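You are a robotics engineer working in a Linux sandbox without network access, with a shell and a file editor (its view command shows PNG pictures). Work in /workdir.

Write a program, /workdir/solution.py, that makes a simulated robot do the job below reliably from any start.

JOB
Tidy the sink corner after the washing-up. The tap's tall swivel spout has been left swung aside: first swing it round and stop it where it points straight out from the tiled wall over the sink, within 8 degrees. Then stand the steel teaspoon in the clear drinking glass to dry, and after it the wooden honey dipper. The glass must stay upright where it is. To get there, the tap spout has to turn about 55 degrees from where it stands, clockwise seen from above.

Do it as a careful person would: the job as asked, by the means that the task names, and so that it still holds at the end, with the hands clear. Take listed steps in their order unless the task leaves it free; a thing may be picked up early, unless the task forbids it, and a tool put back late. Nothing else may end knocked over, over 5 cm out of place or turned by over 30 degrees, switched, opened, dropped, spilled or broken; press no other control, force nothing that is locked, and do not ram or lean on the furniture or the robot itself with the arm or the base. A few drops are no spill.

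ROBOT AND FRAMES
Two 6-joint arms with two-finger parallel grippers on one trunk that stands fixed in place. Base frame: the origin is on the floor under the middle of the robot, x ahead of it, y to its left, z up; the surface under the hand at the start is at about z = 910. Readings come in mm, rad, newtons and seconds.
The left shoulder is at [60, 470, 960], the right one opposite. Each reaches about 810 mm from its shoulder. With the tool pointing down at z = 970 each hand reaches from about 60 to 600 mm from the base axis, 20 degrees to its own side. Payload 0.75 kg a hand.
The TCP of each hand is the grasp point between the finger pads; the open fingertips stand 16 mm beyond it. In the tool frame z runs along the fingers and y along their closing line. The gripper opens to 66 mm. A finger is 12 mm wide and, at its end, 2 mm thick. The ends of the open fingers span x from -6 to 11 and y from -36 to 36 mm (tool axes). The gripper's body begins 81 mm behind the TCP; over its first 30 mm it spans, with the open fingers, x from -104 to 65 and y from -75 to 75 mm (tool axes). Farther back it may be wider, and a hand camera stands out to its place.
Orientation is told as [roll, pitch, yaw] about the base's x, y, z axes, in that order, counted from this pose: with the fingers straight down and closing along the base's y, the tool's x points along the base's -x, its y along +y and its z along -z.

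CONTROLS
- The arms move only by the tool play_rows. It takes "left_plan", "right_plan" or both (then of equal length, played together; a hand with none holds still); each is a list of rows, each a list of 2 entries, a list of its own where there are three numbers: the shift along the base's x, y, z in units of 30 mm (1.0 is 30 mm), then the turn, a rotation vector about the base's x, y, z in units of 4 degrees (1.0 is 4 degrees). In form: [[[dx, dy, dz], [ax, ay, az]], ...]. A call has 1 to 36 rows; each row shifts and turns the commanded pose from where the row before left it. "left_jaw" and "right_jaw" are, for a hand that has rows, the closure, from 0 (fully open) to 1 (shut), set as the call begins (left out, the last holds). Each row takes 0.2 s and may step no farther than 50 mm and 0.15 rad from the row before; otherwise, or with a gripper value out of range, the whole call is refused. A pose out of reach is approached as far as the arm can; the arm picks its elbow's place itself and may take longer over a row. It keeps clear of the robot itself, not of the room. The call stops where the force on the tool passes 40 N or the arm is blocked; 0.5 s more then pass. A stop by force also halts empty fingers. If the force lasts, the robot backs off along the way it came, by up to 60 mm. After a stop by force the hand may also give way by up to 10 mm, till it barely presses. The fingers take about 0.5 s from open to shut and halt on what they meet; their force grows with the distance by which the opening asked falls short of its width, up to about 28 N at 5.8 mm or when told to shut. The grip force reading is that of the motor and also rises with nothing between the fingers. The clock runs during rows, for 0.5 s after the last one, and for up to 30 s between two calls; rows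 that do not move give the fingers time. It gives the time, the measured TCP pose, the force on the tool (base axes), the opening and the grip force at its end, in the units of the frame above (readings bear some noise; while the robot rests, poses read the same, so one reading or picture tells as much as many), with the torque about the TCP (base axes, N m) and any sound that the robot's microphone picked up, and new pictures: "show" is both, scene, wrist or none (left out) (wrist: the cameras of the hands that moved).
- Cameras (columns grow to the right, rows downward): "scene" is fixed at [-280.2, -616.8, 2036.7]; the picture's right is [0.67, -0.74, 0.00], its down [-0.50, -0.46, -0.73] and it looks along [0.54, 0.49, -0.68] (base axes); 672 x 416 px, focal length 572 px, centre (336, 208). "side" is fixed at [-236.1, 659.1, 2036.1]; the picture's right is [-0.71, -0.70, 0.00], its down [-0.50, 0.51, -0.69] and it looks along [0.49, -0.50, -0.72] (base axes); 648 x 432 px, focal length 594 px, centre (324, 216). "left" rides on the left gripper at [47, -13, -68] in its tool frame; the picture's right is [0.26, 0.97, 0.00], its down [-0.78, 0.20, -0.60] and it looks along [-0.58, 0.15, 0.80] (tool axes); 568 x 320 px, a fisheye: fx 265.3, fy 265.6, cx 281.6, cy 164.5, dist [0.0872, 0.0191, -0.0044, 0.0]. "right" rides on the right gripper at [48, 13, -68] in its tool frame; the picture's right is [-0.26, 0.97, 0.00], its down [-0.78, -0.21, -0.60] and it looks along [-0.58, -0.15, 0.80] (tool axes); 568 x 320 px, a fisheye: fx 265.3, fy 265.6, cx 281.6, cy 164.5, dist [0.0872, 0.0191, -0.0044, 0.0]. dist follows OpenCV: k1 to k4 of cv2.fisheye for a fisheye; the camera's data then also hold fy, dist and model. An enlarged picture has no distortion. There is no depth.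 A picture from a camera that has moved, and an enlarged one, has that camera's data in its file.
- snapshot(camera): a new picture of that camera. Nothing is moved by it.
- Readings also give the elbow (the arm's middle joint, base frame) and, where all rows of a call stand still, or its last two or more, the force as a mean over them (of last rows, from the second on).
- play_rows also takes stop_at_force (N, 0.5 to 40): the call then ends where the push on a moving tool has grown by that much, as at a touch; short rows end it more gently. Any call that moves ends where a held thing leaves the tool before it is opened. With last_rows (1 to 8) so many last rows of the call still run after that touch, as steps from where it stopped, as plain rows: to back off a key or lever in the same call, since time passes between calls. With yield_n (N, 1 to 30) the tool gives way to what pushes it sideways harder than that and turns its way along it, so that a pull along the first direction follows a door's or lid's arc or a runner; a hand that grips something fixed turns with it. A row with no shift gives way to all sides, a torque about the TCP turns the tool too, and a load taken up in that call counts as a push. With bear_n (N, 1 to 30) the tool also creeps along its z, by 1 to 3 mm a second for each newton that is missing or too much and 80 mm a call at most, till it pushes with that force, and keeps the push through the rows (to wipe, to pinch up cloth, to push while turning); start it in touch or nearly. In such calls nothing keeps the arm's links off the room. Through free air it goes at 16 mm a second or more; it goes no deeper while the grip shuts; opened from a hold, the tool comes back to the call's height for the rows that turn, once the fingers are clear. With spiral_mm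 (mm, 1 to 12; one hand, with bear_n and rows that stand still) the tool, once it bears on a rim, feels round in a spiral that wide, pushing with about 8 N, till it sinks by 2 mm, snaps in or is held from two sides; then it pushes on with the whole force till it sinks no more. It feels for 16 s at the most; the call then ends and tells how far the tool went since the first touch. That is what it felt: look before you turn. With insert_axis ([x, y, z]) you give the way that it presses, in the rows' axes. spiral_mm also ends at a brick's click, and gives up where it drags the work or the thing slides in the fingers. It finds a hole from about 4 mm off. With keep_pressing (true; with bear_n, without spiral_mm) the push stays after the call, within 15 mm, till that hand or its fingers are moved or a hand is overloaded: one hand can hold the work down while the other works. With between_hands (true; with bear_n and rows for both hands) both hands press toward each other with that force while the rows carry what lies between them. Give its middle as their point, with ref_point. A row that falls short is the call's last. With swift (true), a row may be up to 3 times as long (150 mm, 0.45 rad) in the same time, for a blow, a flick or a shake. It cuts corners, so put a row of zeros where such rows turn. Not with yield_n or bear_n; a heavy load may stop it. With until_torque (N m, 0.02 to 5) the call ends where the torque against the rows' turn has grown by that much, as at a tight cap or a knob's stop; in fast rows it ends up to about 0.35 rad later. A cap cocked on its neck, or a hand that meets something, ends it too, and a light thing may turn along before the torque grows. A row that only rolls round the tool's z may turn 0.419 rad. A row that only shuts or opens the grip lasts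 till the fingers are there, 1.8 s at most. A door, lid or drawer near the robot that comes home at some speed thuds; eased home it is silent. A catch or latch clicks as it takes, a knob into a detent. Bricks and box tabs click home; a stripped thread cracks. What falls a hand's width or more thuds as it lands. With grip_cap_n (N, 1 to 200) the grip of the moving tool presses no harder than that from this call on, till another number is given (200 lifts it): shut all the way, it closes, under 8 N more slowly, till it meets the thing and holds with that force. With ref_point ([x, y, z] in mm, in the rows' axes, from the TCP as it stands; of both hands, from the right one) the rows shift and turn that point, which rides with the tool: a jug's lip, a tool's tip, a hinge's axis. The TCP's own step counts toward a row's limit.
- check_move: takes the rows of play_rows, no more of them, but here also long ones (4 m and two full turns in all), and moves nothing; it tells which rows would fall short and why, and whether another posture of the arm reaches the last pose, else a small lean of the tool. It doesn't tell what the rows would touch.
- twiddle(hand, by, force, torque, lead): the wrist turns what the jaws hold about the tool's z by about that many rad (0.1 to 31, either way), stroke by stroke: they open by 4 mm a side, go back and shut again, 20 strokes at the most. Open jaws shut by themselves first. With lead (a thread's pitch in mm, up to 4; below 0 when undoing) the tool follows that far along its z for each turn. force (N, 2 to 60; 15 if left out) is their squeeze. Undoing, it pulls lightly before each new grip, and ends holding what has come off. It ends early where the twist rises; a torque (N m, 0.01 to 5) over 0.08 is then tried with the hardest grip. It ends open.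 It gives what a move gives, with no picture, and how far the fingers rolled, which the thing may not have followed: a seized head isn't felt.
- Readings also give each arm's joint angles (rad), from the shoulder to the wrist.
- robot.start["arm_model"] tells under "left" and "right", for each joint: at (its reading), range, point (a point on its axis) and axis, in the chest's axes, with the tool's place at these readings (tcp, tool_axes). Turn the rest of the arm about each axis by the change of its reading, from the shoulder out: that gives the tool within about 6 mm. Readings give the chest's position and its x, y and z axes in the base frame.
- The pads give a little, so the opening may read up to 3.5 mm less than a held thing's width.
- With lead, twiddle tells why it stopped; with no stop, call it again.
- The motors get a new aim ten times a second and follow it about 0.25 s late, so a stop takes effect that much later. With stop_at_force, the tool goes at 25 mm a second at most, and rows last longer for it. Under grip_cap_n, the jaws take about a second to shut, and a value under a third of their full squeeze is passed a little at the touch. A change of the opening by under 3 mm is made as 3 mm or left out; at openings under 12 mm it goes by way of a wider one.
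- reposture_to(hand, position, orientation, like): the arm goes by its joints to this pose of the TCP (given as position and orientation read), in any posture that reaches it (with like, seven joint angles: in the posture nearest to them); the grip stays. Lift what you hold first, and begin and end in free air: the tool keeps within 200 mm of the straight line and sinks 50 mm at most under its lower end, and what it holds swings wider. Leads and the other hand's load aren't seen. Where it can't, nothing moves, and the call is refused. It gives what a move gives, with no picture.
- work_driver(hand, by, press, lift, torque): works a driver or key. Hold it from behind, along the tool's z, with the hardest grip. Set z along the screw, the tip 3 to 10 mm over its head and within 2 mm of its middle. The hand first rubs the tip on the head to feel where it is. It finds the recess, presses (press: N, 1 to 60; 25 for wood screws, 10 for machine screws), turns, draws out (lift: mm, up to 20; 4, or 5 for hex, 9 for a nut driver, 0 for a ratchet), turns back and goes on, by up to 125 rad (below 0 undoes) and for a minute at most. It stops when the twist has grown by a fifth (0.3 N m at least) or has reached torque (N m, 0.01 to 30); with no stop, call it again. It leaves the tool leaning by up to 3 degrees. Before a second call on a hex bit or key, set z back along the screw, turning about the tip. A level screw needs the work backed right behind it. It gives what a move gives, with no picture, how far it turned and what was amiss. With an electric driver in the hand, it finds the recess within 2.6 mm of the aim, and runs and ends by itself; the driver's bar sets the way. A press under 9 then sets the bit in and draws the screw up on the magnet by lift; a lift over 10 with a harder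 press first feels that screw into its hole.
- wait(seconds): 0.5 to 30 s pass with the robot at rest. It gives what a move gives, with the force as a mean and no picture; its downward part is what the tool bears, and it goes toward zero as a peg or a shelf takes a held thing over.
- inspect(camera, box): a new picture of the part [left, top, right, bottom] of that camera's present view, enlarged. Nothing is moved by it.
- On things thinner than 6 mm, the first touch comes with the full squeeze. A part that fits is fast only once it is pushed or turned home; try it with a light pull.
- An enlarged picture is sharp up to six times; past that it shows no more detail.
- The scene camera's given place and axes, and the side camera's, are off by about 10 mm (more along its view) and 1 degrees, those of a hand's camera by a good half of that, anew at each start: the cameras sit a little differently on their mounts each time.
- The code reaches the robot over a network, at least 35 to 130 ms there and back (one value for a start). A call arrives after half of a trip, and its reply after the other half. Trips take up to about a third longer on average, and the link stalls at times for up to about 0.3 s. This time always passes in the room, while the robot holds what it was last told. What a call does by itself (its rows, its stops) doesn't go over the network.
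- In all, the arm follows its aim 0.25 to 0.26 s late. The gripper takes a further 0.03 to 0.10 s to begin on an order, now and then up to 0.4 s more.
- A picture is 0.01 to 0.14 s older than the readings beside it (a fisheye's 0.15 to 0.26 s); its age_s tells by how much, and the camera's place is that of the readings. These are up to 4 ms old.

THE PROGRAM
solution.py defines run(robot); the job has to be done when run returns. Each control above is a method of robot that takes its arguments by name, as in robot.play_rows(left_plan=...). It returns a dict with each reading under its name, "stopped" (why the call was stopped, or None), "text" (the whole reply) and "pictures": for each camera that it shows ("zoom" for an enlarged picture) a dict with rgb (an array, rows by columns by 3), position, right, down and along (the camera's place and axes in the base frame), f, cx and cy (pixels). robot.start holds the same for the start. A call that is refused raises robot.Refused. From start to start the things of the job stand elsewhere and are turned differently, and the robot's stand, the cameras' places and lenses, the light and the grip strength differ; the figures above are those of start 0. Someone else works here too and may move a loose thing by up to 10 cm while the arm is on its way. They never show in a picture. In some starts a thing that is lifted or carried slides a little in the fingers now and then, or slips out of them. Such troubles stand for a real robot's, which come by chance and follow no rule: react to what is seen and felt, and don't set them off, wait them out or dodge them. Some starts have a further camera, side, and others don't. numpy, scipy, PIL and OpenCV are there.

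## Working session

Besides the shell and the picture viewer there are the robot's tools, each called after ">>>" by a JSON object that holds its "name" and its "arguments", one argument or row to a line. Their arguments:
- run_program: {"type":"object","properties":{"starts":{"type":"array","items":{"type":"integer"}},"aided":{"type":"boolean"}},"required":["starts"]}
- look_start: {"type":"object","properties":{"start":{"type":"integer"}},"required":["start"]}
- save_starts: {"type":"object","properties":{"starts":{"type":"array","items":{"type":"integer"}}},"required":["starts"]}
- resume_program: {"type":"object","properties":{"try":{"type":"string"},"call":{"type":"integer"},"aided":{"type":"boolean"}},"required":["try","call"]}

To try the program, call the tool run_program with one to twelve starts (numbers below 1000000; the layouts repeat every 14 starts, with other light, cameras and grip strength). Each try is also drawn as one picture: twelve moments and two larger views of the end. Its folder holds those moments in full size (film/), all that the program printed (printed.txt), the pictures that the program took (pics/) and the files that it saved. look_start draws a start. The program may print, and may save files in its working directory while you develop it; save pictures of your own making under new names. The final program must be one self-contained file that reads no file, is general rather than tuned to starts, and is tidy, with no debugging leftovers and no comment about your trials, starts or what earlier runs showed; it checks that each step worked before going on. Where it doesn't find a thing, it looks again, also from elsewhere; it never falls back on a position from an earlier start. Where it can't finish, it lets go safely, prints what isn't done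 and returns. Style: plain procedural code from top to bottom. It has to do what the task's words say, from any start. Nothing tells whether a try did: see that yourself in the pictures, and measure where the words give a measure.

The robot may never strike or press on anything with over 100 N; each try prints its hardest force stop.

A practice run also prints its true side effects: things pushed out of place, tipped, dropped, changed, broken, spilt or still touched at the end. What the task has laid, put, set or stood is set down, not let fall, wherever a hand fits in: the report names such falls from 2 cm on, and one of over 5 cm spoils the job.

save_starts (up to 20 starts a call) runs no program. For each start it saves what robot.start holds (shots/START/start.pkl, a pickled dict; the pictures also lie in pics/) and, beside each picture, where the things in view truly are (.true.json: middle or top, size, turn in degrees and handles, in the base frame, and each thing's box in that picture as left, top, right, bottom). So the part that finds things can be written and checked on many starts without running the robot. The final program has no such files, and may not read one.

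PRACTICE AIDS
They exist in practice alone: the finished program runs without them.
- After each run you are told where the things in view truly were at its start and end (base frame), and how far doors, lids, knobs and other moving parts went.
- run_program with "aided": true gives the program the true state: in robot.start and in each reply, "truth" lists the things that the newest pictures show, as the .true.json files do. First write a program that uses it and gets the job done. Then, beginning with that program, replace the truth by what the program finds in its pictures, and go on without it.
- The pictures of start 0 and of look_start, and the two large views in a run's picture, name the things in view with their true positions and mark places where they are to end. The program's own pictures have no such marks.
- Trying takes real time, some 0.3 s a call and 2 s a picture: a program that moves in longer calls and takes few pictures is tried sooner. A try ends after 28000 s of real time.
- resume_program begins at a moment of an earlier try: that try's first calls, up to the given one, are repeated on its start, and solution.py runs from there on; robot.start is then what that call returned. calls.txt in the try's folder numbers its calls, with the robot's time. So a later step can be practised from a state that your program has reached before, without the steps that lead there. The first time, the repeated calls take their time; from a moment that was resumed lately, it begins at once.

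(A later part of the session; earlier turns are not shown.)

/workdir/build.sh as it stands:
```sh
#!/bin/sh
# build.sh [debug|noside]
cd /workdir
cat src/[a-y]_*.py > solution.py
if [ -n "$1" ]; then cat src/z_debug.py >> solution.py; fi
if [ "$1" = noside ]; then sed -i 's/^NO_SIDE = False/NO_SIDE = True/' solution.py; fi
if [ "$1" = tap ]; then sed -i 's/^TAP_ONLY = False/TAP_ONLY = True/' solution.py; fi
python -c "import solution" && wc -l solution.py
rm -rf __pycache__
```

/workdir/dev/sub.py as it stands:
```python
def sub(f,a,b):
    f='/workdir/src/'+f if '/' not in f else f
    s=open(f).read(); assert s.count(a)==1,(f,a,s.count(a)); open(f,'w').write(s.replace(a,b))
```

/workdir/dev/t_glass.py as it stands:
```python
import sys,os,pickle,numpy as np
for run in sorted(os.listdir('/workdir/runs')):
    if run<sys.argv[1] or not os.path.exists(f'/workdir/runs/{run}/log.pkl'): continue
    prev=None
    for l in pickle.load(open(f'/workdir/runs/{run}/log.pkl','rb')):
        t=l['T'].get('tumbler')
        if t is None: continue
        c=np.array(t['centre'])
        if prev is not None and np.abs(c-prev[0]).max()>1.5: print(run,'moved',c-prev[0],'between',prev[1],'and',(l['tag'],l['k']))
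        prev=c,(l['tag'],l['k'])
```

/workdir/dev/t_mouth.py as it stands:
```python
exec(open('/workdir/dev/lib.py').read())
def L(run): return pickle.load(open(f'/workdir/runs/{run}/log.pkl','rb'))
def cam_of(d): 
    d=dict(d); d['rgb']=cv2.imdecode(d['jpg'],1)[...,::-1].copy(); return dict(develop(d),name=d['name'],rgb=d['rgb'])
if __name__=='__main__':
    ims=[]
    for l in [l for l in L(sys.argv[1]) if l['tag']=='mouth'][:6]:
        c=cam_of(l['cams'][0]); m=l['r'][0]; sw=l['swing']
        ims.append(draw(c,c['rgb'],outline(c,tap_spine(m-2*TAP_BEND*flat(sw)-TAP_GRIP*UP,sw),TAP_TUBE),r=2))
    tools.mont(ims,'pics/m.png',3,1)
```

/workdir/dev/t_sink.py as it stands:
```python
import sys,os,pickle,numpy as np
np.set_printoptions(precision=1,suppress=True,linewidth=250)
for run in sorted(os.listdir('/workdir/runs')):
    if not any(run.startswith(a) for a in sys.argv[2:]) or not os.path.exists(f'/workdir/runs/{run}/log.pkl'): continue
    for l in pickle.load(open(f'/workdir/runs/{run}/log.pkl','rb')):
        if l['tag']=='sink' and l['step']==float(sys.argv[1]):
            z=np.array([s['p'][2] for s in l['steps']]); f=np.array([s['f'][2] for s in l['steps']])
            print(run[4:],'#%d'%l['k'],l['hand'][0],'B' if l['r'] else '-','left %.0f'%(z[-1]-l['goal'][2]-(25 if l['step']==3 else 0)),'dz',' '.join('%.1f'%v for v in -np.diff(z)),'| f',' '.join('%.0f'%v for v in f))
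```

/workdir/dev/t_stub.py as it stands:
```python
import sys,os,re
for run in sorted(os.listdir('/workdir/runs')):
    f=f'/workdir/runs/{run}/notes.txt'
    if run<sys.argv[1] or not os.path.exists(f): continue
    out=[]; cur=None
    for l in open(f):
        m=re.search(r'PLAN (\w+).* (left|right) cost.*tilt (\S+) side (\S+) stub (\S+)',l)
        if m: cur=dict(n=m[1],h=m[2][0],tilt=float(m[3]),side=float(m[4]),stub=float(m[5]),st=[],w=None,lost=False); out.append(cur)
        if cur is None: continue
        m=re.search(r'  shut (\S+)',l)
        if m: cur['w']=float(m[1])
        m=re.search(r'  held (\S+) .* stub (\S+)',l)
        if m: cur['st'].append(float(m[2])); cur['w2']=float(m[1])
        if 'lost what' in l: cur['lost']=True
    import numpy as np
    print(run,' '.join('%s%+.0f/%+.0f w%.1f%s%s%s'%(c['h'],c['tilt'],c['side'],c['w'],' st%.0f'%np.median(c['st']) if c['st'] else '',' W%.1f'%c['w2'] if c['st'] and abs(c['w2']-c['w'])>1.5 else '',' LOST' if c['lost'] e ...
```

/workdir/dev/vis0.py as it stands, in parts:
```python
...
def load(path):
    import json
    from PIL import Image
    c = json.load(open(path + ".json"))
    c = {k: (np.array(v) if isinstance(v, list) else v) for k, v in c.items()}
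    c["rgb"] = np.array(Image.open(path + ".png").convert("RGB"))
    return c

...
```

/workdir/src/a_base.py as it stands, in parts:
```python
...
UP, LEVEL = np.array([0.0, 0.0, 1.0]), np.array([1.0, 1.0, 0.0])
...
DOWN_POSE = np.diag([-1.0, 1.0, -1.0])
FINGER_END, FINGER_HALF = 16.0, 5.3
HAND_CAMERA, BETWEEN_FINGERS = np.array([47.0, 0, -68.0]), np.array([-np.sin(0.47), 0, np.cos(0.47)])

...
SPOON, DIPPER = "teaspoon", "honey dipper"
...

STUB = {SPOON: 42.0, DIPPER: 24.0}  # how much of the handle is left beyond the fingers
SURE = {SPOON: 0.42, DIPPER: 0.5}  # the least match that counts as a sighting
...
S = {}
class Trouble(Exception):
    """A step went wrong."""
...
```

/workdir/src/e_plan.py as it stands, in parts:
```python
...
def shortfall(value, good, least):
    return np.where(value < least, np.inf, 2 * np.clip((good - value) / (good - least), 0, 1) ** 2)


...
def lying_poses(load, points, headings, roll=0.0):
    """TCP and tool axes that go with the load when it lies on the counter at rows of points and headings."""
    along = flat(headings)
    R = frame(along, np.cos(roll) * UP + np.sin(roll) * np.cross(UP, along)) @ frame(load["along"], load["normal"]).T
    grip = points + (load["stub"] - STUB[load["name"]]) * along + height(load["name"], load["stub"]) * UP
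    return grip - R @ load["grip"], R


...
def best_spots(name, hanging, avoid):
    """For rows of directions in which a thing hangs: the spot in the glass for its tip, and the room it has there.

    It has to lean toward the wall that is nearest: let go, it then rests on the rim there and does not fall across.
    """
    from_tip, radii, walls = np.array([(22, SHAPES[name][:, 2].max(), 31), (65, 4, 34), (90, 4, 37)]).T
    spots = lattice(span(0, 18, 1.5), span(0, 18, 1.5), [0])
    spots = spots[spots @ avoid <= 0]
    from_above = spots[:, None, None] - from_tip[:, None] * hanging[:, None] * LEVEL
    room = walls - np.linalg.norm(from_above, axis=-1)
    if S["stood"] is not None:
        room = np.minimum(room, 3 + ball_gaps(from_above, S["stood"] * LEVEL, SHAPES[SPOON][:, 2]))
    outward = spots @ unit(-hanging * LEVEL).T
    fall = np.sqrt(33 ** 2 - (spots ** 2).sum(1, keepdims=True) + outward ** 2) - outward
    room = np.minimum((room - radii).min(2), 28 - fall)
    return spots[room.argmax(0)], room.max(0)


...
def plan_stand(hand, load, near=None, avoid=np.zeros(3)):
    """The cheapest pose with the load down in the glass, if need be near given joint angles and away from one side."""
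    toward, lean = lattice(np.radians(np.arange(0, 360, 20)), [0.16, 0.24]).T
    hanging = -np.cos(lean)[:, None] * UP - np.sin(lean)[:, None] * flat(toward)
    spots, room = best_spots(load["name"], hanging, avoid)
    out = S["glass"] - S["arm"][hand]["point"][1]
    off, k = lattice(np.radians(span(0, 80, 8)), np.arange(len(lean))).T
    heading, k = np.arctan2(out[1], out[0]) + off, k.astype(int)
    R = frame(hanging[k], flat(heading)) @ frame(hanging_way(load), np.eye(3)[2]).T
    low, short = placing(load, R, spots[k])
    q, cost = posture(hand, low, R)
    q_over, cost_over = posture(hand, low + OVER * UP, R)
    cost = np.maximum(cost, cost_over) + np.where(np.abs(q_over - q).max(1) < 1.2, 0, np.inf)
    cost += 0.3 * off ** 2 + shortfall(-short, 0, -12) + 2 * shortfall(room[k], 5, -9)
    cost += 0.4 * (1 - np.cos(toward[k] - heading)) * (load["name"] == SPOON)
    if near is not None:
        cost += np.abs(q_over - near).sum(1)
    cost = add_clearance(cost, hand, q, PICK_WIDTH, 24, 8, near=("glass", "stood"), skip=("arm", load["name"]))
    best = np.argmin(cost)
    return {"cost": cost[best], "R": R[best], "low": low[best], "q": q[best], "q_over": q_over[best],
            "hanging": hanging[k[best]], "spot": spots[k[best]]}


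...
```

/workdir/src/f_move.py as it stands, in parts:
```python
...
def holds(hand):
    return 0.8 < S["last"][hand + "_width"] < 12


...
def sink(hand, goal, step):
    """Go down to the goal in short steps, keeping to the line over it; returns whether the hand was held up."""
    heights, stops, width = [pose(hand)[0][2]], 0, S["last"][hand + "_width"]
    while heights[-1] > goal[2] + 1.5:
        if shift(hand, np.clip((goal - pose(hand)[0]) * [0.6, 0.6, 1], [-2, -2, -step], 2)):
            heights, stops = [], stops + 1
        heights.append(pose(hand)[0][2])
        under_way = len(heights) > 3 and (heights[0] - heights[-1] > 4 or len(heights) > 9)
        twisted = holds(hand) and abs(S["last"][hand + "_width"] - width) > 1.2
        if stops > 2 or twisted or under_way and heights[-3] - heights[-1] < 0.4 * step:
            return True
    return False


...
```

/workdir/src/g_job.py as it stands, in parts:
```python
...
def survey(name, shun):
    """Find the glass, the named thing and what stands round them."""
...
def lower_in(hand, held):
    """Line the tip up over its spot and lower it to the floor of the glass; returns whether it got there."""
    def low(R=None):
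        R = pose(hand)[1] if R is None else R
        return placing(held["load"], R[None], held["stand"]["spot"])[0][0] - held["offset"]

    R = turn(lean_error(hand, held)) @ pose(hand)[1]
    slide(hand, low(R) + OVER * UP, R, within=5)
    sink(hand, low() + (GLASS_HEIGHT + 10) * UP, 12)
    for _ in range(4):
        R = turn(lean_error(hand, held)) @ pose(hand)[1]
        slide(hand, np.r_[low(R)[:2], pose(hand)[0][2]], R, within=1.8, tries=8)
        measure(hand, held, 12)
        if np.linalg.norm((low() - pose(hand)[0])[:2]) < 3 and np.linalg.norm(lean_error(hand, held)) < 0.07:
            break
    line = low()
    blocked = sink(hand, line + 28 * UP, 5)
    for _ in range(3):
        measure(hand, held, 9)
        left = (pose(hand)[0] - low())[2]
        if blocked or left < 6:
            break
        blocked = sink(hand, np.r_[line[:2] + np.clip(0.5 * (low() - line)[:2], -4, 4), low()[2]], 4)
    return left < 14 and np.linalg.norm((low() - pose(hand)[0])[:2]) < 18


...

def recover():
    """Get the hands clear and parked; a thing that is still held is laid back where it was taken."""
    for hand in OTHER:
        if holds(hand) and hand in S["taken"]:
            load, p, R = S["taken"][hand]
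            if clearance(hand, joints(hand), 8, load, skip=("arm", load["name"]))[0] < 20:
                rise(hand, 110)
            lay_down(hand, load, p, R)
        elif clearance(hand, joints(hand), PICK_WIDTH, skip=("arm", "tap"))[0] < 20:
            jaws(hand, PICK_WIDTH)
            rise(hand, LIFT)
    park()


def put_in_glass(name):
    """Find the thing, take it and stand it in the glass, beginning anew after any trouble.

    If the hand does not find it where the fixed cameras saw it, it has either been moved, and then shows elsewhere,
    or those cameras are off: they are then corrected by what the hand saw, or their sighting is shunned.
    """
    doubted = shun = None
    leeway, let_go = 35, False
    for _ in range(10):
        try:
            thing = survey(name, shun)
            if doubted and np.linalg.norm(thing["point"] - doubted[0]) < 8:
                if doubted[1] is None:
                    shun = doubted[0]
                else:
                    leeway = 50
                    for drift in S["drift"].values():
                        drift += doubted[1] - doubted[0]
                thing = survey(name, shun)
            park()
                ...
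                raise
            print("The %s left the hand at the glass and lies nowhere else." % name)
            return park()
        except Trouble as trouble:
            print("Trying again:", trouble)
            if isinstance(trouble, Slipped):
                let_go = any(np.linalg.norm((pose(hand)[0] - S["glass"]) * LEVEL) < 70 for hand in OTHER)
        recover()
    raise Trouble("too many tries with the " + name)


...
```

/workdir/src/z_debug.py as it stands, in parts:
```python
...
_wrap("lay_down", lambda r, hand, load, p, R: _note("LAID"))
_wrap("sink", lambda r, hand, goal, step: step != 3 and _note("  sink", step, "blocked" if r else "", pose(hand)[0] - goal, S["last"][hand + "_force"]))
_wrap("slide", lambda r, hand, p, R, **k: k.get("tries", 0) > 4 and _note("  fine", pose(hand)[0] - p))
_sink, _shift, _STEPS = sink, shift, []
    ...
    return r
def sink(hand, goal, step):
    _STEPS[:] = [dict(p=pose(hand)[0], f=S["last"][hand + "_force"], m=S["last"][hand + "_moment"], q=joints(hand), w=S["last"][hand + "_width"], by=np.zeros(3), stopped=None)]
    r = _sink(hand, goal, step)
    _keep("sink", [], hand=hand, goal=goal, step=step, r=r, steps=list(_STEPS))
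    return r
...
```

```bash
cd /workdir && for r in runs/01[2-9]*; do echo -n "$(basename $r) "; grep ' END ' $r/notes.txt | sed -e 's/.*rss [0-9]* //' -e 's/true //g' -e 's/glass \[[^]]*\]//g' -e 's/\.0//g' -e 's/  */ /g'; done; grep -h -i "lean" runs/017_start40/*.txt | head -3
```

```text
012_start10 012_start11 012_start12  422 #279 END real 2348 s [14. -1. 67.] tilt 54 yaw 161 z [917, 1038] | [ 21. -20. 81.] tilt 83 yaw 155 z [919, 1062] 
012_start13  432 #325 END real 2463 s [-19. 20. 76.] tilt 116 yaw -37 z [920, 1053] | [-28. -15. 78.] tilt 106 yaw -2 z [917, 1060] 
012_start3 012_start4 012_start5  629 #447 END real 2702 s [11. 5. 67.] tilt 54 yaw -152 z [917, 1038] | [-18. 24. 79.] tilt 104 yaw -33 z [917, 1060] 
012_start6  403 #292 END real 2334 s [ 8. -12. 68.] tilt 54 yaw 144 z [917, 1039] | [-14. 2. 69.] tilt 100 yaw 10 z [914, 1043] 
012_start8 012_start9 013_start10 [ 9. 9. 67.] tilt 54 yaw -143 z [916, 1038] | [22. 9. 78.] tilt 76 yaw -123 z [916, 1060] 
013_start11 [ 1. 14. 68.] tilt 55 yaw -118 z [915, 1040] | [ 17. -10. 70.] tilt 119 yaw 132 z [913, 1046] 
013_start3 [11. -7. 67.] tilt 54 yaw 149 z [916, 1038] | [-13. -30. 79.] tilt 105 yaw 46 z [918, 1061] 
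013_start4 [13. 4. 67.] tilt 54 yaw -166 z [916, 1038] | [-12. -19. 70.] tilt 119 yaw 21 z [914, 1046] 
013_start8 [10. 8. 67.] tilt 54 yaw -147 z [917, 1038] | [27. -5. 81.] tilt 81 yaw 179 z [919, 1062] 
013_start9 [12. -8. 68.] tilt 55 yaw 177 z [916, 1040] | [19. 19. 80.] tilt 80 yaw -131 z [919, 1062] 
014_start4 015_start4 016_start31 [13. -3. 68.] tilt 54 yaw -177 z [916, 1039] | [11. 25. 81.] tilt 81 yaw -97 z [919, 1062] 
016_start32 [-20. -19. 77.] tilt 115 yaw 48 z [920, 1053] | [-13. 30. 79.] tilt 107 yaw -39 z [919, 1060] 
016_start34 [ 5. -12. 68.] tilt 55 yaw 96 z [915, 1040] | [-25. 14. 77.] tilt 97 yaw -56 z [916, 1057] 
016_start37 [10. 9. 67.] tilt 54 yaw -119 z [917, 1038] | [ 7. 21. 77.] tilt 72 yaw -138 z [916, 1058] 
016_start38 [ 6. 14. 68.] tilt 54 yaw -141 z [917, 1039] | [24. 11. 78.] tilt 76 yaw -122 z [916, 1059] 
016_start39 [ 9. 9. 67.] tilt 54 yaw -120 z [917, 1038] | [ 5. 26. 79.] tilt 75 yaw -145 z [918, 1060] 
017_start35 [12. 3. 67.] tilt 56 yaw -171 z [915, 1040] | [26. 0. 78.] tilt 94 yaw -155 z [918, 1059] 
017_start36 [-289. -25. -69.] tilt 176 yaw 180 z [830, 852] | [ -56. -209. 12.] tilt 0 yaw 50 z [910, 934] 
017_start40 [14. -3. 68.] tilt 55 yaw -170 z [916, 1040] | [-14. -10. 67.] tilt 128 yaw 52 z [914, 1040] 
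017_start41 [12. -8. 68.] tilt 56 yaw 122 z [915, 1041] | [-27. -17. 78.] tilt 110 yaw 37 z [918, 1058] 
017_start42 [ 5. 12. 68.] tilt 55 yaw -105 z [915, 1040] | [-8. 24. 72.] tilt 102 yaw -117 z [914, 1050] 
017_start43 [ 3. -12. 67.] tilt 54 yaw 96 z [916, 1039] | [-1. 14. 71.] tilt 65 yaw -121 z [913, 1049] 
018_start35 [-13. -4. 68.] tilt 55 yaw -2 z [915, 1040] | [ 6. 26. 80.] tilt 84 yaw -96 z [918, 1062] 
018_start36 [18. 27. 80.] tilt 78 yaw -131 z [919, 1060] | [ 19. -19. 80.] tilt 83 yaw 131 z [918, 1062] 
018_start40 [14. 1. 68.] tilt 55 yaw -148 z [916, 1040] | [-26. 6. 76.] tilt 103 yaw 12 z [916, 1057] 
018_start44 [-10. 8. 68.] tilt 55 yaw -49 z [915, 1040] | [22. 11. 79.] tilt 74 yaw -171 z [918, 1060] 
018_start45 [ 9. -9. 68.] tilt 54 yaw 122 z [916, 1039] | [ 6. -27. 79.] tilt 81 yaw 128 z [917, 1061] 
018_start46 [-9. 9. 67.] tilt 54 yaw -33 z [916, 1038] | [-29. -6. 76.] tilt 112 yaw -9 z [916, 1057] 
019_start44 [-9. 9. 68.] tilt 54 yaw -50 z [916, 1039] | [16. 24. 80.] tilt 87 yaw -135 z [918, 1061] 
019_start46 [-113. -148. 7.] tilt 18 yaw -2 z [906, 929] | [ 42. -203. 12.] tilt 0 yaw -22 z [910, 934] 
019_start47 [-8. 10. 68.] tilt 55 yaw -50 z [915, 1040] | [-25. 11. 79.] tilt 77 yaw -62 z [918, 1061] 
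019_start48 [ 4. -13. 68.] tilt 54 yaw 86 z [916, 1039] | [-21. -24. 79.] tilt 108 yaw 59 z [918, 1059] 
019_start49 [-7. 12. 68.] tilt 55 yaw -82 z [916, 1040] | [20. 17. 80.] tilt 79 yaw -144 z [919, 1062] 
019_start50 [13. -2. 67.] tilt 53 yaw 173 z [916, 1038] | [25. 8. 80.] tilt 79 yaw 178 z [918, 1062] grep: runs/012_start10/notes.txt: No such file or directory
grep: runs/012_start11/notes.txt: No such file or directory
grep: runs/012_start3/notes.txt: No such file or directory
grep: runs/012_start4/notes.txt: No such file or directory
grep: runs/012_start8/notes.txt: No such file or directory
grep: runs/012_start9/notes.txt: No such file or directory
grep: runs/014_start4/notes.txt: No such file or directory
grep: runs/015_start4/notes.txt: No such file or directory
```

```bash
cd /workdir && cp -r src src_bak_019 && python - <<'E'
exec(open('dev/sub.py').read())
sub('f_move.py','''def sink(hand, goal, step):
    """Go down to the goal in short steps, keeping to the line over it; returns whether the hand was held up."""
''','''def sink(hand, goal, step, give=np.inf):
    """Go down to the goal in short steps, keeping to the line over it; returns whether the hand was held up.

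    Friction stalls the joints too, so a stall counts only under load. So does a grip whose width gives that much.
    """
''')
sub('f_move.py','''        twisted = holds(hand) and abs(S["last"][hand + "_width"] - width) > 1.2
        if stops > 2 or twisted or under_way and heights[-3] - heights[-1] < 0.4 * step:
            return True
''','''        rests = under_way and heights[-3] - heights[-1] < 0.4 * step and S["last"][hand + "_force"][2] > BEARING
        if rests or stops > 2 or abs(S["last"][hand + "_width"] - width) > give:
            return True
''')
sub('a_base.py','''FINGER_END, FINGER_HALF = 16.0, 5.3
''','''FINGER_END, FINGER_HALF, PAD_MIDDLE = 16.0, 5.3, np.array([3.5, 0, 0])
BEARING = 7.5  # an upward force in N that is more than the joints' friction
''')
sub('a_base.py','STUB = {SPOON: 42.0, DIPPER: 24.0}','STUB = {SPOON: 40.0, DIPPER: 26.0}')
sub('e_plan.py','return grip - R @ load["grip"], R','return grip - R @ (load["grip"] + PAD_MIDDLE), R')
sub('e_plan.py','shortfall(-short, 0, -12)','1.5 * shortfall(-short, 0, -16)')
sub('e_plan.py','''    It has to lean toward the wall that is nearest: let go, it then rests on the rim there and does not fall across.
''','''    The dipper has to lean toward a wall that is near: let go, it then rests on the rim there and stays upright.
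''')
sub('e_plan.py','room = np.minimum((room - radii).min(2), 28 - fall)','room = np.minimum((room - radii).min(2), 28 - fall if name == DIPPER else np.inf)')
sub('g_job.py','''np.clip(0.5 * (low() - line)[:2], -4, 4), low()[2]], 4)''','''np.clip(0.5 * (low() - line)[:2], -4, 4), low()[2]], 4, give=1.2)''')
sub('g_job.py','''blocked = sink(hand, line + 28 * UP, 5)''','''blocked = sink(hand, line + 28 * UP, 5, give=1.2)''')
sub('g_job.py','''    for _ in range(10):
        try:
            thing = survey(name, shun)
''','''    for again in range(14):
        try:
            if again:
                recover()
            thing = survey(name, shun)
''')
sub('g_job.py','''        recover()
    raise Trouble("too many''','''    raise Trouble("too many''')
s=open('src/z_debug.py').read()
s=s.replace('def sink(hand, goal, step):','def sink(hand, goal, step, **k):').replace('_sink(hand, goal, step)','_sink(hand, goal, step, **k)').replace('lambda r, hand, goal, step: step','lambda r, hand, goal, step, **k: step')
open('src/z_debug.py','w').write(s)
E
awk 'length>120' src/[a-y]_*.py; python dev/t_plan2.py | cut -c1-170
```

```text
0
    tea  [r c1.0 t5 s1 st40 r0 stand c0.5 hd87 pitch16 spot[-2. -4.] lean14@80 room[16.]] 0.6
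    hon  [r c1.5 t10 s1 st26 r0 stand c1.1 hd81 pitch17 spot[ 12. -15.] lean14@40 room[-1.]] 1.0
1
    tea  [l c0.8 t20 s-1 st40 r0 stand c0.3 hd-80 pitch31 spot[-2.  4.] lean14@-80 room[16.]] 0.6
    hon  [r c4.6 t10 s1 st26 r0 stand c1.1 hd33 pitch18 spot[-10.  14.] lean14@60 room[-1.]] 1.1
2
    tea  [r c0.8 t15 s-1 st40 r0 stand c0.4 hd93 pitch26 spot[-2. -4.] lean14@80 room[16.]] 0.7
    hon  [r c2.6 t-10 s1 st26 r0 stand c1.4 hd127 pitch-15 spot[ 10. -15.] lean14@-140 room[-1.]] 1.2
3
    tea  [r c1.3 t15 s-1 st40 r0 stand c0.9 hd24 pitch17 spot[-3.  3.] lean9@-40 room[16.]] 0.4
    hon  [r c1.8 t5 s-1 st26 r0 stand c1.2 hd75 pitch11 spot[-16.  -2.] lean14@120 room[-0.]] 0.9
4
    tea  [r c2.0 t20 s1 st40 r0 stand c1.5 hd65 pitch8 spot[4. 2.] lean14@-160 room[16.]] 0.4
    hon  [r c3.2 t30 s1 st26 r0 stand c1.6 hd58 pitch12 spot[ 16. -10.] lean14@-120 room[-1.]] 0.8
5
    tea  [r c0.9 t10 s1 st40 r0 stand c0.6 hd67 pitch15 spot[ 0. -3.] lean9@100 room[16.]] 0.4
    hon  [r c2.6 t-10 s1 st26 r0 stand c1.3 hd73 pitch-10 spot[  0. -18.] lean14@0 room[0.]] 0.9
6
    tea  [l c1.4 t15 s1 st40 r0 stand c0.9 hd-21 pitch14 spot[-2. -3.] lean9@60 room[17.]] 0.4
    hon  [r c1.5 t15 s-1 st26 r0 stand c1.0 hd13 pitch11 spot[-14. -10.] lean9@-80 room[0.]] 0.9
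7
    tea  [r c0.7 t15 s-1 st40 r0 stand c0.3 hd26 pitch26 spot[-4. -3.] lean14@40 room[16.]] 0.6
    hon  [r c6.8 t-20 s1 st72 r0 lay [-210.   30.] -28] [r c1.5 t15 s-1 st26 r0 stand c1.2 hd14 pitch23 spot[ -6. -18.] lean14@-20 room[-1.]] 2.5
8
    tea  [r c0.7 t15 s-1 st40 r0 stand c0.3 hd74 pitch26 spot[-3. -4.] lean14@60 room[17.]] 0.5
    hon  [r c1.6 t20 s-1 st26 r0 stand c1.0 hd21 pitch27 spot[ -6. -18.] lean14@-20 room[-1.]] 1.0
9
    tea  [r c1.9 t5 s-1 st40 r0 stand c0.5 hd15 pitch16 spot[-6.  0.] lean14@0 room[16.]] 0.5
    hon  [r c1.5 t10 s-1 st26 r0 stand c1.2 hd76 pitch19 spot[-18.   2.] lean14@100 room[-1.]] 1.0
10
    tea  [r c0.8 t20 s1 st40 r0 stand c0.2 hd18 pitch31 spot[-4. -2.] lean14@20 room[16.]] 0.5
    hon  [r c7.3 t-30 s-1 st86 r0 lay [-120.  -30.] -16] [r c1.5 t20 s1 st26 r0 stand c1.0 hd71 pitch28 spot[-18.   0.] lean14@100 room[-1.]] 2.7
11
    tea  [r c0.8 t15 s-1 st40 r0 stand c0.3 hd35 pitch26 spot[-4. -3.] lean14@40 room[16.]] 0.7
    hon  [r c6.3 t-10 s1 st72 r0 lay [-180.    0.] -1] [r c1.6 t10 s1 st26 r0 stand c1.2 hd98 pitch19 spot[-16. -10.] lean14@120 room[-1.]] 2.8
12
    tea  [r c1.2 t10 s-1 st40 r0 stand c0.5 hd25 pitch16 spot[-3.  0.] lean9@0 room[16.]] 0.5
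    hon  [r c1.4 t10 s-1 st26 r0 stand c1.0 hd78 pitch13 spot[-16.   2.] lean9@120 room[0.]] 1.0
13
    tea  [l c0.8 t10 s1 st40 r0 stand c0.5 hd-15 pitch16 spot[-3.  0.] lean9@0 room[16.]] 0.4
    hon  [r c3.2 t20 s1 st26 r0 stand c1.5 hd30 pitch4 spot[-16.   4.] lean14@-120 room[-0.]] 0.9
```

```bash
cd /workdir && ./build.sh debug
```

```text
1538 solution.py
```

>>> {"name": "run_program", "arguments": {
  "starts": [46,48,51,52,53,55],
  "aided": true
}}

```text
start 46: the program ran to its end; ended at 265 s after 293 calls; force stops 0; side effects: none; picture: runs/020_start46/film.png
truly, at the start (base frame, mm): tap spout middle [733.0, 281.0, 1182.0], turned to 55.0 degrees (shut 0.0, open 60.0); teaspoon middle [433.0, -148.0, 917.0], turned 12.0 degrees; tumbler middle [590.0, 12.0, 956.0], turned -42.0 degrees; honey dipper middle [632.0, -191.0, 922.0], turned -22.0 degrees; tea towel middle [488.0, -373.0, 913.0], its own corners [[313.0, -271.0, 911.0], [316.0, -276.0, 913.0], [322.0, -274.0, 914.0], [327.0, -274.0, 916.0]], 27% lying open; mini oven timer dial middle [411.0, 784.0, 1004.0], turned to 0.0 degrees (shut 0.0, open 270.0)
truly, at the end (base frame, mm): tap spout middle [700.0, 348.0, 1182.0], turned to -2.4 degrees (shut 0.0, open 60.0); teaspoon middle [576.0, 24.0, 979.0], turned 0.0 degrees; tumbler middle [591.0, 13.0, 956.0], turned -42.0 degrees; honey dipper middle [567.0, -6.0, 987.0], turned 44.0 degrees; tea towel middle [488.0, -373.0, 913.0], its own corners [[313.0, -271.0, 911.0], [316.0, -276.0, 913.0], [322.0, -274.0, 914.0], [327.0, -274.0, 916.0]], 27% lying open; mini oven timer dial middle [411.0, 784.0, 1004.0], turned to 0.0 degrees (shut 0.0, open 270.0)
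truly, parts that move: tap spout turns from 0 (shut) to 60 (open) degrees: 55 at the start, -2.4 to 55 on the way, -2.4 at the end; mini oven timer dial turns from 0 (shut) to 270 (open) degrees: 0 at the start, 0 to 0 on the way, 0 at the end; tap lever turns from 0 (shut) to 40 (open) degrees: 0 at the start, 0 to 0 on the way, 0 at the end; washing-up liquid pump slides from 0 (shut) to 13 (open) mm: -0 at the start, -0 to -0 on the way, -0 at the end; sink unit cupboard door turns from 0 (shut) to 94 (open) degrees: 0 at the start, 0 to 0 on the way, 0 at the end
Done.

start 48: the program ran to its end; ended at 266 s after 280 calls; force stops 0; side effects: none; picture: runs/020_start48/film.png
truly, at the start (base frame, mm): tap spout middle [733.0, 281.0, 1182.0], turned to 55.0 degrees (shut 0.0, open 60.0); teaspoon middle [314.0, -37.0, 917.0], turned -123.0 degrees; tumbler middle [569.0, 3.0, 956.0], turned -81.0 degrees; honey dipper middle [474.0, -196.0, 922.0], turned 6.0 degrees; tea towel middle [488.0, -373.0, 913.0], its own corners [[313.0, -271.0, 911.0], [316.0, -276.0, 913.0], [322.0, -274.0, 914.0], [327.0, -274.0, 916.0]], 27% lying open; mini oven temperature dial middle [411.0, 784.0, 1102.0], turned to 0.0 degrees (shut 0.0, open 270.0); mini oven timer dial middle [411.0, 784.0, 1004.0], turned to 0.0 degrees (shut 0.0, open 270.0)
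truly, at the end (base frame, mm): tap spout middle [700.0, 346.0, 1182.0], turned to -0.6 degrees (shut 0.0, open 60.0); teaspoon middle [560.0, -6.0, 977.0], turned 49.0 degrees; tumbler middle [569.0, 3.0, 956.0], turned -81.0 degrees; honey dipper middle [573.0, -29.0, 989.0], turned 70.0 degrees; tea towel middle [488.0, -373.0, 913.0], its own corners [[313.0, -271.0, 911.0], [316.0, -276.0, 913.0], [322.0, -274.0, 914.0], [327.0, -274.0, 916.0]], 27% lying open; mini oven temperature dial middle [411.0, 784.0, 1102.0], turned to 0.0 degrees (shut 0.0, open 270.0); mini oven timer dial middle [411.0, 784.0, 1004.0], turned to 0.0 degrees (shut 0.0, open 270.0)
truly, parts that move: tap spout turns from 0 (shut) to 60 (open) degrees: 55 at the start, -0.6 to 55 on the way, -0.6 at the end; mini oven temperature dial turns from 0 (shut) to 270 (open) degrees: 0 at the start, 0 to 0 on the way, 0 at the end; mini oven timer dial turns from 0 (shut) to 270 (open) degrees: 0 at the start, 0 to 0 on the way, 0 at the end; tap lever turns from 0 (shut) to 40 (open) degrees: 0 at the start, 0 to 0 on the way, 0 at the end; washing-up liquid pump slides from 0 (shut) to 13 (open) mm: -0 at the start, -0 to -0 on the way, -0 at the end
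Done.

start 51: the program ran to its end; ended at 318 s after 319 calls; force stops 0; side effects: none; picture: runs/020_start51/film.png
truly, at the start (base frame, mm): tap spout middle [733.0, 281.0, 1182.0], turned to 55.0 degrees (shut 0.0, open 60.0); teaspoon middle [312.0, -31.0, 917.0], turned -163.0 degrees; tumbler middle [503.0, -9.0, 956.0], turned -1.0 degrees; honey dipper middle [395.0, -106.0, 922.0], turned -10.0 degrees; tea towel middle [488.0, -373.0, 913.0], its own corners [[313.0, -271.0, 911.0], [316.0, -276.0, 913.0], [322.0, -274.0, 914.0], [327.0, -274.0, 916.0]], 27% lying open; mini oven temperature dial middle [411.0, 784.0, 1102.0], turned to 0.0 degrees (shut 0.0, open 270.0); mini oven timer dial middle [411.0, 784.0, 1004.0], turned to 0.0 degrees (shut 0.0, open 270.0)
truly, at the end (base frame, mm): tap spout middle [700.0, 345.0, 1182.0], turned to -0.3 degrees (shut 0.0, open 60.0); teaspoon middle [515.0, -4.0, 977.0], turned -162.0 degrees; tumbler middle [503.0, -9.0, 956.0], turned -1.0 degrees; honey dipper middle [524.0, -33.0, 991.0], turned 121.0 degrees; tea towel middle [488.0, -373.0, 913.0], its own corners [[313.0, -271.0, 911.0], [316.0, -276.0, 913.0], [322.0, -274.0, 914.0], [327.0, -274.0, 916.0]], 27% lying open; mini oven temperature dial middle [411.0, 784.0, 1102.0], turned to 0.0 degrees (shut 0.0, open 270.0); mini oven timer dial middle [411.0, 784.0, 1004.0], turned to 0.0 degrees (shut 0.0, open 270.0)
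truly, parts that move: tap spout turns from 0 (shut) to 60 (open) degrees: 55 at the start, -7.1 to 55 on the way, -0.3 at the end; mini oven temperature dial turns from 0 (shut) to 270 (open) degrees: 0 at the start, 0 to 0 on the way, 0 at the end; mini oven timer dial turns from 0 (shut) to 270 (open) degrees: 0 at the start, 0 to 0 on the way, 0 at the end; tap lever turns from 0 (shut) to 40 (open) degrees: 0 at the start, 0 to 0 on the way, 0 at the end; washing-up liquid pump slides from 0 (shut) to 13 (open) mm: -0 at the start, -0 to -0 on the way, -0 at the end
Trying again: the fingers missed the spout
Done.

start 52: the program ran to its end; ended at 350 s after 340 calls; force stops 0; side effects: none; picture: runs/020_start52/film.png
truly, at the start (base frame, mm): tap spout middle [733.0, 281.0, 1182.0], turned to 55.0 degrees (shut 0.0, open 60.0); teaspoon middle [282.0, -126.0, 917.0], turned 4.0 degrees; tumbler middle [484.0, -88.0, 956.0], turned 82.0 degrees; honey dipper middle [452.0, -167.0, 922.0], turned 173.0 degrees; tea towel middle [488.0, -373.0, 913.0], its own corners [[313.0, -271.0, 911.0], [316.0, -276.0, 913.0], [322.0, -274.0, 914.0], [327.0, -274.0, 916.0]], 27% lying open; mini oven temperature dial middle [411.0, 784.0, 1102.0], turned to 0.0 degrees (shut 0.0, open 270.0); mini oven timer dial middle [411.0, 784.0, 1004.0], turned to 0.0 degrees (shut 0.0, open 270.0)
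truly, at the end (base frame, mm): tap spout middle [700.0, 342.0, 1182.0], turned to 2.3 degrees (shut 0.0, open 60.0); teaspoon middle [497.0, -87.0, 977.0], turned -173.0 degrees; tumbler middle [484.0, -88.0, 956.0], turned 82.0 degrees; honey dipper middle [506.0, -76.0, 988.0], turned 161.0 degrees; tea towel middle [488.0, -373.0, 913.0], its own corners [[313.0, -271.0, 911.0], [316.0, -276.0, 913.0], [322.0, -274.0, 914.0], [327.0, -274.0, 916.0]], 27% lying open; mini oven temperature dial middle [411.0, 784.0, 1102.0], turned to 0.0 degrees (shut 0.0, open 270.0); mini oven timer dial middle [411.0, 784.0, 1004.0], turned to 0.0 degrees (shut 0.0, open 270.0)
truly, parts that move: tap spout turns from 0 (shut) to 60 (open) degrees: 55 at the start, 2.3 to 55.1 on the way, 2.3 at the end; mini oven temperature dial turns from 0 (shut) to 270 (open) degrees: 0 at the start, 0 to 0 on the way, 0 at the end; mini oven timer dial turns from 0 (shut) to 270 (open) degrees: 0 at the start, 0 to 0 on the way, 0 at the end; tap lever turns from 0 (shut) to 40 (open) degrees: 0 at the start, 0 to 0 on the way, 0 at the end; washing-up liquid pump slides from 0 (shut) to 13 (open) mm: -0 at the start, -0 to -0 on the way, -0 at the end; sink unit cupboard door turns from 0 (shut) to 94 (open) degrees: 0 at the start, 0 to 0 on the way, 0 at the end
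Done.

start 53: the program ran to its end; ended at 323 s after 336 calls; force stops 0; side effects: none; picture: runs/020_start53/film.png
truly, at the start (base frame, mm): tap spout middle [733.0, 281.0, 1182.0], turned to 55.0 degrees (shut 0.0, open 60.0); teaspoon middle [369.0, -137.0, 917.0], turned -169.0 degrees; tumbler middle [352.0, 31.0, 956.0], turned 19.0 degrees; honey dipper middle [521.0, -162.0, 922.0], turned -134.0 degrees; tea towel middle [488.0, -373.0, 913.0], its own corners [[313.0, -271.0, 911.0], [316.0, -276.0, 913.0], [322.0, -274.0, 914.0], [327.0, -274.0, 916.0]], 27% lying open; mini oven temperature dial middle [411.0, 784.0, 1102.0], turned to 0.0 degrees (shut 0.0, open 270.0); mini oven timer dial middle [411.0, 784.0, 1004.0], turned to 0.0 degrees (shut 0.0, open 270.0)
truly, at the end (base frame, mm): tap spout middle [700.0, 341.0, 1182.0], turned to 2.7 degrees (shut 0.0, open 60.0); teaspoon middle [364.0, 35.0, 977.0], turned -156.0 degrees; tumbler middle [352.0, 31.0, 956.0], turned 19.0 degrees; honey dipper middle [371.0, 46.0, 989.0], turned -167.0 degrees; tea towel middle [488.0, -373.0, 913.0], its own corners [[313.0, -271.0, 911.0], [316.0, -276.0, 913.0], [322.0, -274.0, 914.0], [327.0, -274.0, 916.0]], 27% lying open; mini oven temperature dial middle [411.0, 784.0, 1102.0], turned to 0.0 degrees (shut 0.0, open 270.0); mini oven timer dial middle [411.0, 784.0, 1004.0], turned to 0.0 degrees (shut 0.0, open 270.0)
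truly, parts that move: tap spout turns from 0 (shut) to 60 (open) degrees: 55 at the start, 2.7 to 55 on the way, 2.7 at the end; mini oven temperature dial turns from 0 (shut) to 270 (open) degrees: 0 at the start, 0 to 0 on the way, 0 at the end; mini oven timer dial turns from 0 (shut) to 270 (open) degrees: 0 at the start, 0 to 0 on the way, 0 at the end; tap lever turns from 0 (shut) to 40 (open) degrees: 0 at the start, 0 to 0 on the way, 0 at the end; washing-up liquid pump slides from 0 (shut) to 13 (open) mm: -0 at the start, -0 to -0 on the way, -0 at the end; sink unit cupboard door turns from 0 (shut) to 94 (open) degrees: 0 at the start, 0 to 0 on the way, 0 at the end
Done.

start 55: the program ran to its end; ended at 331 s after 338 calls; force stops 0; side effects: none; picture: runs/020_start55/film.png
truly, at the start (base frame, mm): tap spout middle [733.0, 331.0, 1182.0], turned to 55.0 degrees (shut 0.0, open 60.0); teaspoon middle [292.0, -1.0, 917.0], turned -129.0 degrees; tumbler middle [586.0, 61.0, 956.0], turned -44.0 degrees; honey dipper middle [508.0, -103.0, 922.0], turned 108.0 degrees; tea towel middle [488.0, -323.0, 913.0], its own corners [[313.0, -221.0, 911.0], [316.0, -226.0, 913.0], [322.0, -224.0, 914.0], [327.0, -224.0, 916.0]], 27% lying open; mini oven temperature dial middle [411.0, 833.0, 1102.0], turned to 0.0 degrees (shut 0.0, open 270.0); mini oven timer dial middle [411.0, 833.0, 1004.0], turned to 0.0 degrees (shut 0.0, open 270.0)
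truly, at the end (base frame, mm): tap spout middle [700.0, 398.0, 1182.0], turned to -2.5 degrees (shut 0.0, open 60.0); teaspoon middle [580.0, 49.0, 978.0], turned 49.0 degrees; tumbler middle [586.0, 61.0, 956.0], turned -44.0 degrees; honey dipper middle [561.0, 45.0, 986.0], turned 57.0 degrees; tea towel middle [488.0, -323.0, 913.0], its own corners [[313.0, -221.0, 911.0], [316.0, -226.0, 913.0], [322.0, -224.0, 914.0], [327.0, -224.0, 916.0]], 27% lying open; mini oven temperature dial middle [411.0, 833.0, 1102.0], turned to 0.0 degrees (shut 0.0, open 270.0); mini oven timer dial middle [411.0, 833.0, 1004.0], turned to 0.0 degrees (shut 0.0, open 270.0)
truly, parts that move: tap spout turns from 0 (shut) to 60 (open) degrees: 55 at the start, -2.5 to 55.1 on the way, -2.5 at the end; mini oven temperature dial turns from 0 (shut) to 270 (open) degrees: 0 at the start, 0 to 0 on the way, 0 at the end; mini oven timer dial turns from 0 (shut) to 270 (open) degrees: 0 at the start, 0 to 0 on the way, 0 at the end; tap lever turns from 0 (shut) to 40 (open) degrees: 0 at the start, 0 to 0 on the way, 0 at the end; washing-up liquid pump slides from 0 (shut) to 13 (open) mm: -0 at the start, -0 to -0 on the way, -0 at the end
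Trying again: the teaspoon is not under the fingers
Done.
```

```bash
cd /workdir && cp -r src src_bak_020; python dev/t_rel.py d 020; python dev/t_rel.py s 020; python dev/t_glass.py 020; python dev/t_stub.py 020 teaspoon; python dev/t_stub.py 020 honey; for s in 3 4 5; do python dev/t_sink.py $s 020 | sed -e 's/ dz.*| f/ f/' | awk '{n=NF; printf "%s %s %s %s %s  f: %s %s %s %s %s\n",$1,$2,$3,$4,$6,$(n-4),$(n-3),$(n-2),$(n-1),$n}'; echo; done; head -22 runs/020_start51/notes.txt | cut -c1-200
```

```text
020_start46  tip r 6@-138 z15 lean 18@-151 d 26 ah   63 miderr [-0.  1.  3.] | spoon@ 144 end r31@-142 h141 seen 20@-145
020_start48  tip r17@ -51 z19 lean 13@-104 d 19 ah   69 miderr [0. 2. 8.] | spoon@-135 end r32@ -83 h142 seen 12@-109
020_start51  tip r14@ -44 z13 lean  9@ -36 d 18 ah   65 miderr [-0.  6.  1.] | spoon@  23 end r32@ -49 h143 seen  8@ -33
020_start52  tip r14@ 102 z10 lean 12@  24 d 26 ah   11 miderr [ 1. -4. -2.] | spoon@   4 end r25@  29 h142 seen 21@ -16
020_start53  tip r 8@ 102 z16 lean 13@  51 d 26 ah   25 miderr [2. 2. 3.] | spoon@  18 end r24@  38 h143 seen 18@  23
020_start55  tip r13@ 165 z12 lean 15@-157 d 21 ah   30 miderr [ 2. -2.  1.] | spoon@-117 end r30@-147 h140 seen 20@-118
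020_start46  tip r 9@  -9 z28 lean 17@ 166 d 41 ah   62 miderr [-2. -1.  3.] | spoon@ 150 end r14@ 150 h129 seen 38@ 168
020_start48  tip r11@  39 z12 lean 16@-142 d 43 ah  -63 miderr [ 0.  4. -2.] | spoon@-135 end r13@-135 h123 seen 36@-140
020_start51  tip r 5@-129 z16 lean 16@  28 d 36 ah   14 miderr [-0. -0.  3.] | spoon@  27 end r13@  27 h122 seen 38@  22
020_start52  tip r 5@-110 z 9 lean 13@  26 d 35 ah   17 miderr [-2. -4. -3.] | spoon@  32 end r13@  32 h125 seen 33@  17
020_start53  tip r 3@-129 z18 lean 15@  35 d 35 ah   35 miderr [-2.  2.  6.] | spoon@  18 end r13@  18 h121 seen 38@  24
020_start55  tip r 2@ -18 z13 lean  7@-144 d 33 ah  -59 miderr [-2.  4.  2.] | spoon@-135 end r13@-135 h126 seen 38@-134
020_start46 r+15/+1 w6.8 st46;
020_start48 l+15/+1 w6.8 st41;
020_start51 r+5/-1 w6.7 st44;
020_start52 r+20/+1 w6.6 st33 W1.4;
020_start53 r+10/-1 w6.8 st40;
020_start55 l+25/+1 w6.4 st44;
020_start46 r+30/+1 w7.5 st34;
020_start48 r+20/+1 w7.3 st21;
020_start51 r+15/+1 w7.4 st32;
020_start52 r+15/-1 w7.3 st27;
020_start53 r+10/+1 w7.2 st21;
020_start55 r+20/+1 w7.6 st19;
start46 #72 r B 1  f: 7 7 10 16 22
start46 #204 r B 1  f: 4 4 7 8 9
start48 #69 l B 1  f: 4 3 6 10 12
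start48 #187 r B 0  f: 5 6 7 13 18
start51 #101 r B -0  f: 4 2 6 8 8
start51 #224 r B 0  f: 7 8 11 18 22
start52 #65 r B -2  f: 6 6 10 16 19
start52 #201 r B -2  f: 6 6 7 11 15
start52 #219 r B -4  f: 4 6 11 16 18
start52 #259 r B 5  f: 3 2 4 9 11
start53 #65 r B -2  f: 7 5 14 17 20
start53 #183 r B -3  f: 6 6 8 15 16
start53 #203 r B -3  f: 8 10 16 22 24
start53 #243 r B -2  f: 4 4 7 11 16
start55 #98 l B 5  f: 0 4 6 7 9
start55 #229 r B 8  f: 6 7 7 16 17

start46 #146 r - 1  f: 6 5 6 6 5
start46 #273 r B 4  f: 5 5 7 8 9
start48 #132 l - 1  f: 5 6 5 6 5
start48 #257 r B 13  f: 6 6 6 7 8
start51 #170 r - -1  f: 6 6 6 5 5
start51 #297 r B 11  f: 5 7 6 9 11
start52 #144 r B 3  f: 5 5 6 8 9
start52 #317 r B 2  f: 6 6 6 7 9
start53 #128 r B 8  f: 6 5 6 8 9
start53 #316 r B 7  f: 6 7 4 7 9
start55 #173 l B 2  f: 5 5 6 7 8
start55 #317 r B 4  f: 6 6 7 7 8

start46 #133 r - 0  f: 4 4 5 5 6
start46 #256 r - 1  f: 7 6 6 5 5
start48 #119 l - 1  f: 5 5 6 5 5
start48 #243 r - 0  f: 5 5 5 6 6
start51 #156 r - -1  f: 6 6 6 6 6
start51 #282 r - 0  f: 5 6 6 6 6
start52 #130 r - -1  f: 6 6 6 6 6
start52 #301 r - -1  f: 5 6 7 5 5
start53 #114 r - 1  f: 6 5 5 6 6
start53 #301 r - 1  f: 6 6 6 7 7
start55 #157 l - 0  f: 6 5 5 5 5
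start55 #302 r - -0  f: 6 6 6 7 7

    0 #4   tap scene [778.3 406.2 907. ] 233.20 0.59
    0 #5   tap scene [767.2 359.6 919. ] 235.88 0.57
    0 #5   tap side [780.5 331.6 902.3] 232.97 0.67
    0 #8   tap side [783.6 330.5 896.8] 235.21 0.67
    6 #10   mouth [26.4 -3.3  9. ] 0.55
    8 #12   mouth [31.9 -2.9 10.2] 0.45
   10 #14   mouth [22.8 -1.   7. ] 0.36
   18 #17   shut 13.80 8.50
   24 #19   swing scene -1.89 0.51 led 0.12
   24 #22   swing side -8.91 0.29 led 0.12
   24 #22 SPOUT -7.66 true -7.10
   28 #24 led -7.66 facing 0.08
   33 #27   swing scene -1.83 0.55 led -7.58
   33 #30   swing side -7.19 0.51 led -7.58
   33 #30 SPOUT -7.19 true -7.10
   38 #32   mouth [-15.2  -4.2 -13.5] 0.61
   40 #34   mouth [ 19.3 -21.  -19.2] 0.46
   43 #37   mouth [ 21.2 -30.4 -15.3] 0.48
   52 #40   shut 9.90 20.40
   55 #42 PRINT Trying again: the fingers missed the spout
   61 #45   swing scene -3.13 0.55 led -7.11
   61 #48   swing side -5.39 0.51 led -7.11
```

```bash
cd /workdir && sed -n '23,45p' runs/020_start51/notes.txt | cut -c1-200; for r in runs/01[6-9]* runs/02*; do echo -n "$(basename $r): "; awk '/PLAN/{exit} /shut/{printf "w%s ",$4} /SPOUT/{printf "%s/%s ",$4,$6} /PRINT/{printf "[%s %s] ",$(NF-2),$NF} /mouth/{m=$0} END{print ""}' $r/notes.txt; done
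```

```text
   61 #48 SPOUT -5.65 true -5.40
   66 #50   mouth [-4.3 -8.  -9.3] 0.58
   68 #52   mouth [ 31.9 -28.1  -3.9] 0.50
   71 #55   mouth [ 26.7 -27.8 -13.4] 0.43
   79 #57   shut 12.20 12.30
   80 #59   swing scene -7.34 0.55 led -0.90
   80 #62   swing side -0.90 0.42 led -0.90
   80 #62 SPOUT -1.09 true -0.40
   85 #64 led -1.09 facing 0.08
   90 #67   swing scene -3.47 0.56 led -1.02
   90 #70   swing side -0.84 0.49 led -1.02
   90 #70 SPOUT -1.00 true -0.30
   90 #80   glass scene [-11.    2.2] 0.78
   90 #80   glass side [-12.4  -3.2] 0.81
   90 #80   lying tea scene  err [-14.2   0.1] -0 sure 0.56
   90 #80   lying tea side  err [-10.5  -2.4] 2 sure 0.65
   90 #80   lying hon scene  err [-14.2  -1.1] 1 sure 0.81
   90 #80   lying hon side  err [-12.2  -1.1] 2 sure 0.83
   90 #80 PLAN teaspoon right cost 1.37 tilt 5.00 side -1.00 stub 40.00 roll 0.00 lay None
  105 #82   lying tea right  err [3.4 3.4] 4 sure 0.42
  110 #88   lying tea right close err [0.2 0.5] 2 sure 0.54
  114 #91   fine [ 0.4 -0.4 -0. ]
  122 #102   touch [-0.2 -0.  -0.3] [9.1, 16.6, 4.7]
016_start31: w20.30 1.28/0.60 0.99/0.60 
016_start32: w22.00 54.36/55.10 60.16/55.10 w15.70 -1.56/-4.20 -3.28/-4.30 
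016_start34: w18.40 2.83/3.90 0.60/0.80 -0.30/0.80 
016_start37: w17.20 -2.35/-3.50 -3.35/-3.60 
016_start38: w15.20 0.15/-1.90 -1.16/-1.90 
016_start39: w15.10 -0.12/1.20 0.16/1.10 
017_start35: w20.40 31.30/32.40 32.45/32.40 w14.10 -2.51/-6.20 -5.04/-6.30 w17.00 -5.14/-10.40 -1.72/-5.50 -4.07/-5.40 
017_start36: w13.90 0.08/0.20 -0.41/0.10 
017_start40: w17.20 3.63/1.30 -4.36/-4.20 -2.28/-1.10 -1.12/-1.10 
017_start41: w13.30 1.79/-0.60 -1.10/-0.70 
017_start42: w16.00 2.66/-0.70 -1.87/-4.30 -4.46/-4.40 
017_start43: w13.70 -5.66/-4.90 -4.61/-5.00 w13.00 1.17/1.30 2.27/1.80 
018_start35: w20.00 8.58/7.70 -3.81/-2.70 2.10/1.00 1.64/1.00 
018_start36: w15.30 53.98/53.00 54.23/53.00 w16.60 1.60/1.50 0.95/1.40 
018_start40: w17.20 3.36/1.00 -3.17/-3.80 -0.39/-1.80 -1.01/-1.80 
018_start44: w15.50 -5.25/-5.70 -1.88/-2.30 -2.50/-2.30 
018_start45: w14.70 -4.88/-4.10 -0.78/-0.50 -1.52/-0.60 
018_start46: w20.20 3.90/3.80 -1.78/-1.80 -1.08/-1.80 
019_start44: w16.40 -4.32/-4.90 -2.01/-2.40 -2.54/-2.40 
019_start46: w20.20 3.70/2.90 -1.65/-2.30 -1.70/-2.30 
019_start47: w14.10 -0.92/-1.10 -1.57/-1.20 
019_start48: w22.10 3.87/3.00 -0.49/-1.10 -0.51/-1.20 
019_start49: w20.20 6.42/4.20 -3.30/-4.20 -0.37/-1.20 -0.32/-1.20 
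019_start50: w14.30 -0.21/2.40 1.77/2.40 
020_start46: w20.00 4.09/3.60 -1.51/-2.40 -1.12/-2.40 
020_start48: w16.10 0.87/-0.60 0.29/-0.60 
020_start51: w13.80 -7.66/-7.10 -7.19/-7.10 w9.90 [missed spout] -5.65/-5.40 w12.20 -1.09/-0.40 -1.00/-0.30 
020_start52: w18.00 2.15/2.30 1.22/2.30 
020_start53: w17.30 0.81/2.90 1.58/2.70 
020_start55: w18.00 5.14/3.80 -2.42/-2.50 -2.53/-2.50 
```

```bash
cd /workdir && ./build.sh && md5sum solution.py && grep -n -i -E "debug|truth|pickle|open\(" solution.py
```

```text
1413 solution.py
d764d394acb885e88bc1863fef5ba0fd  solution.py
```

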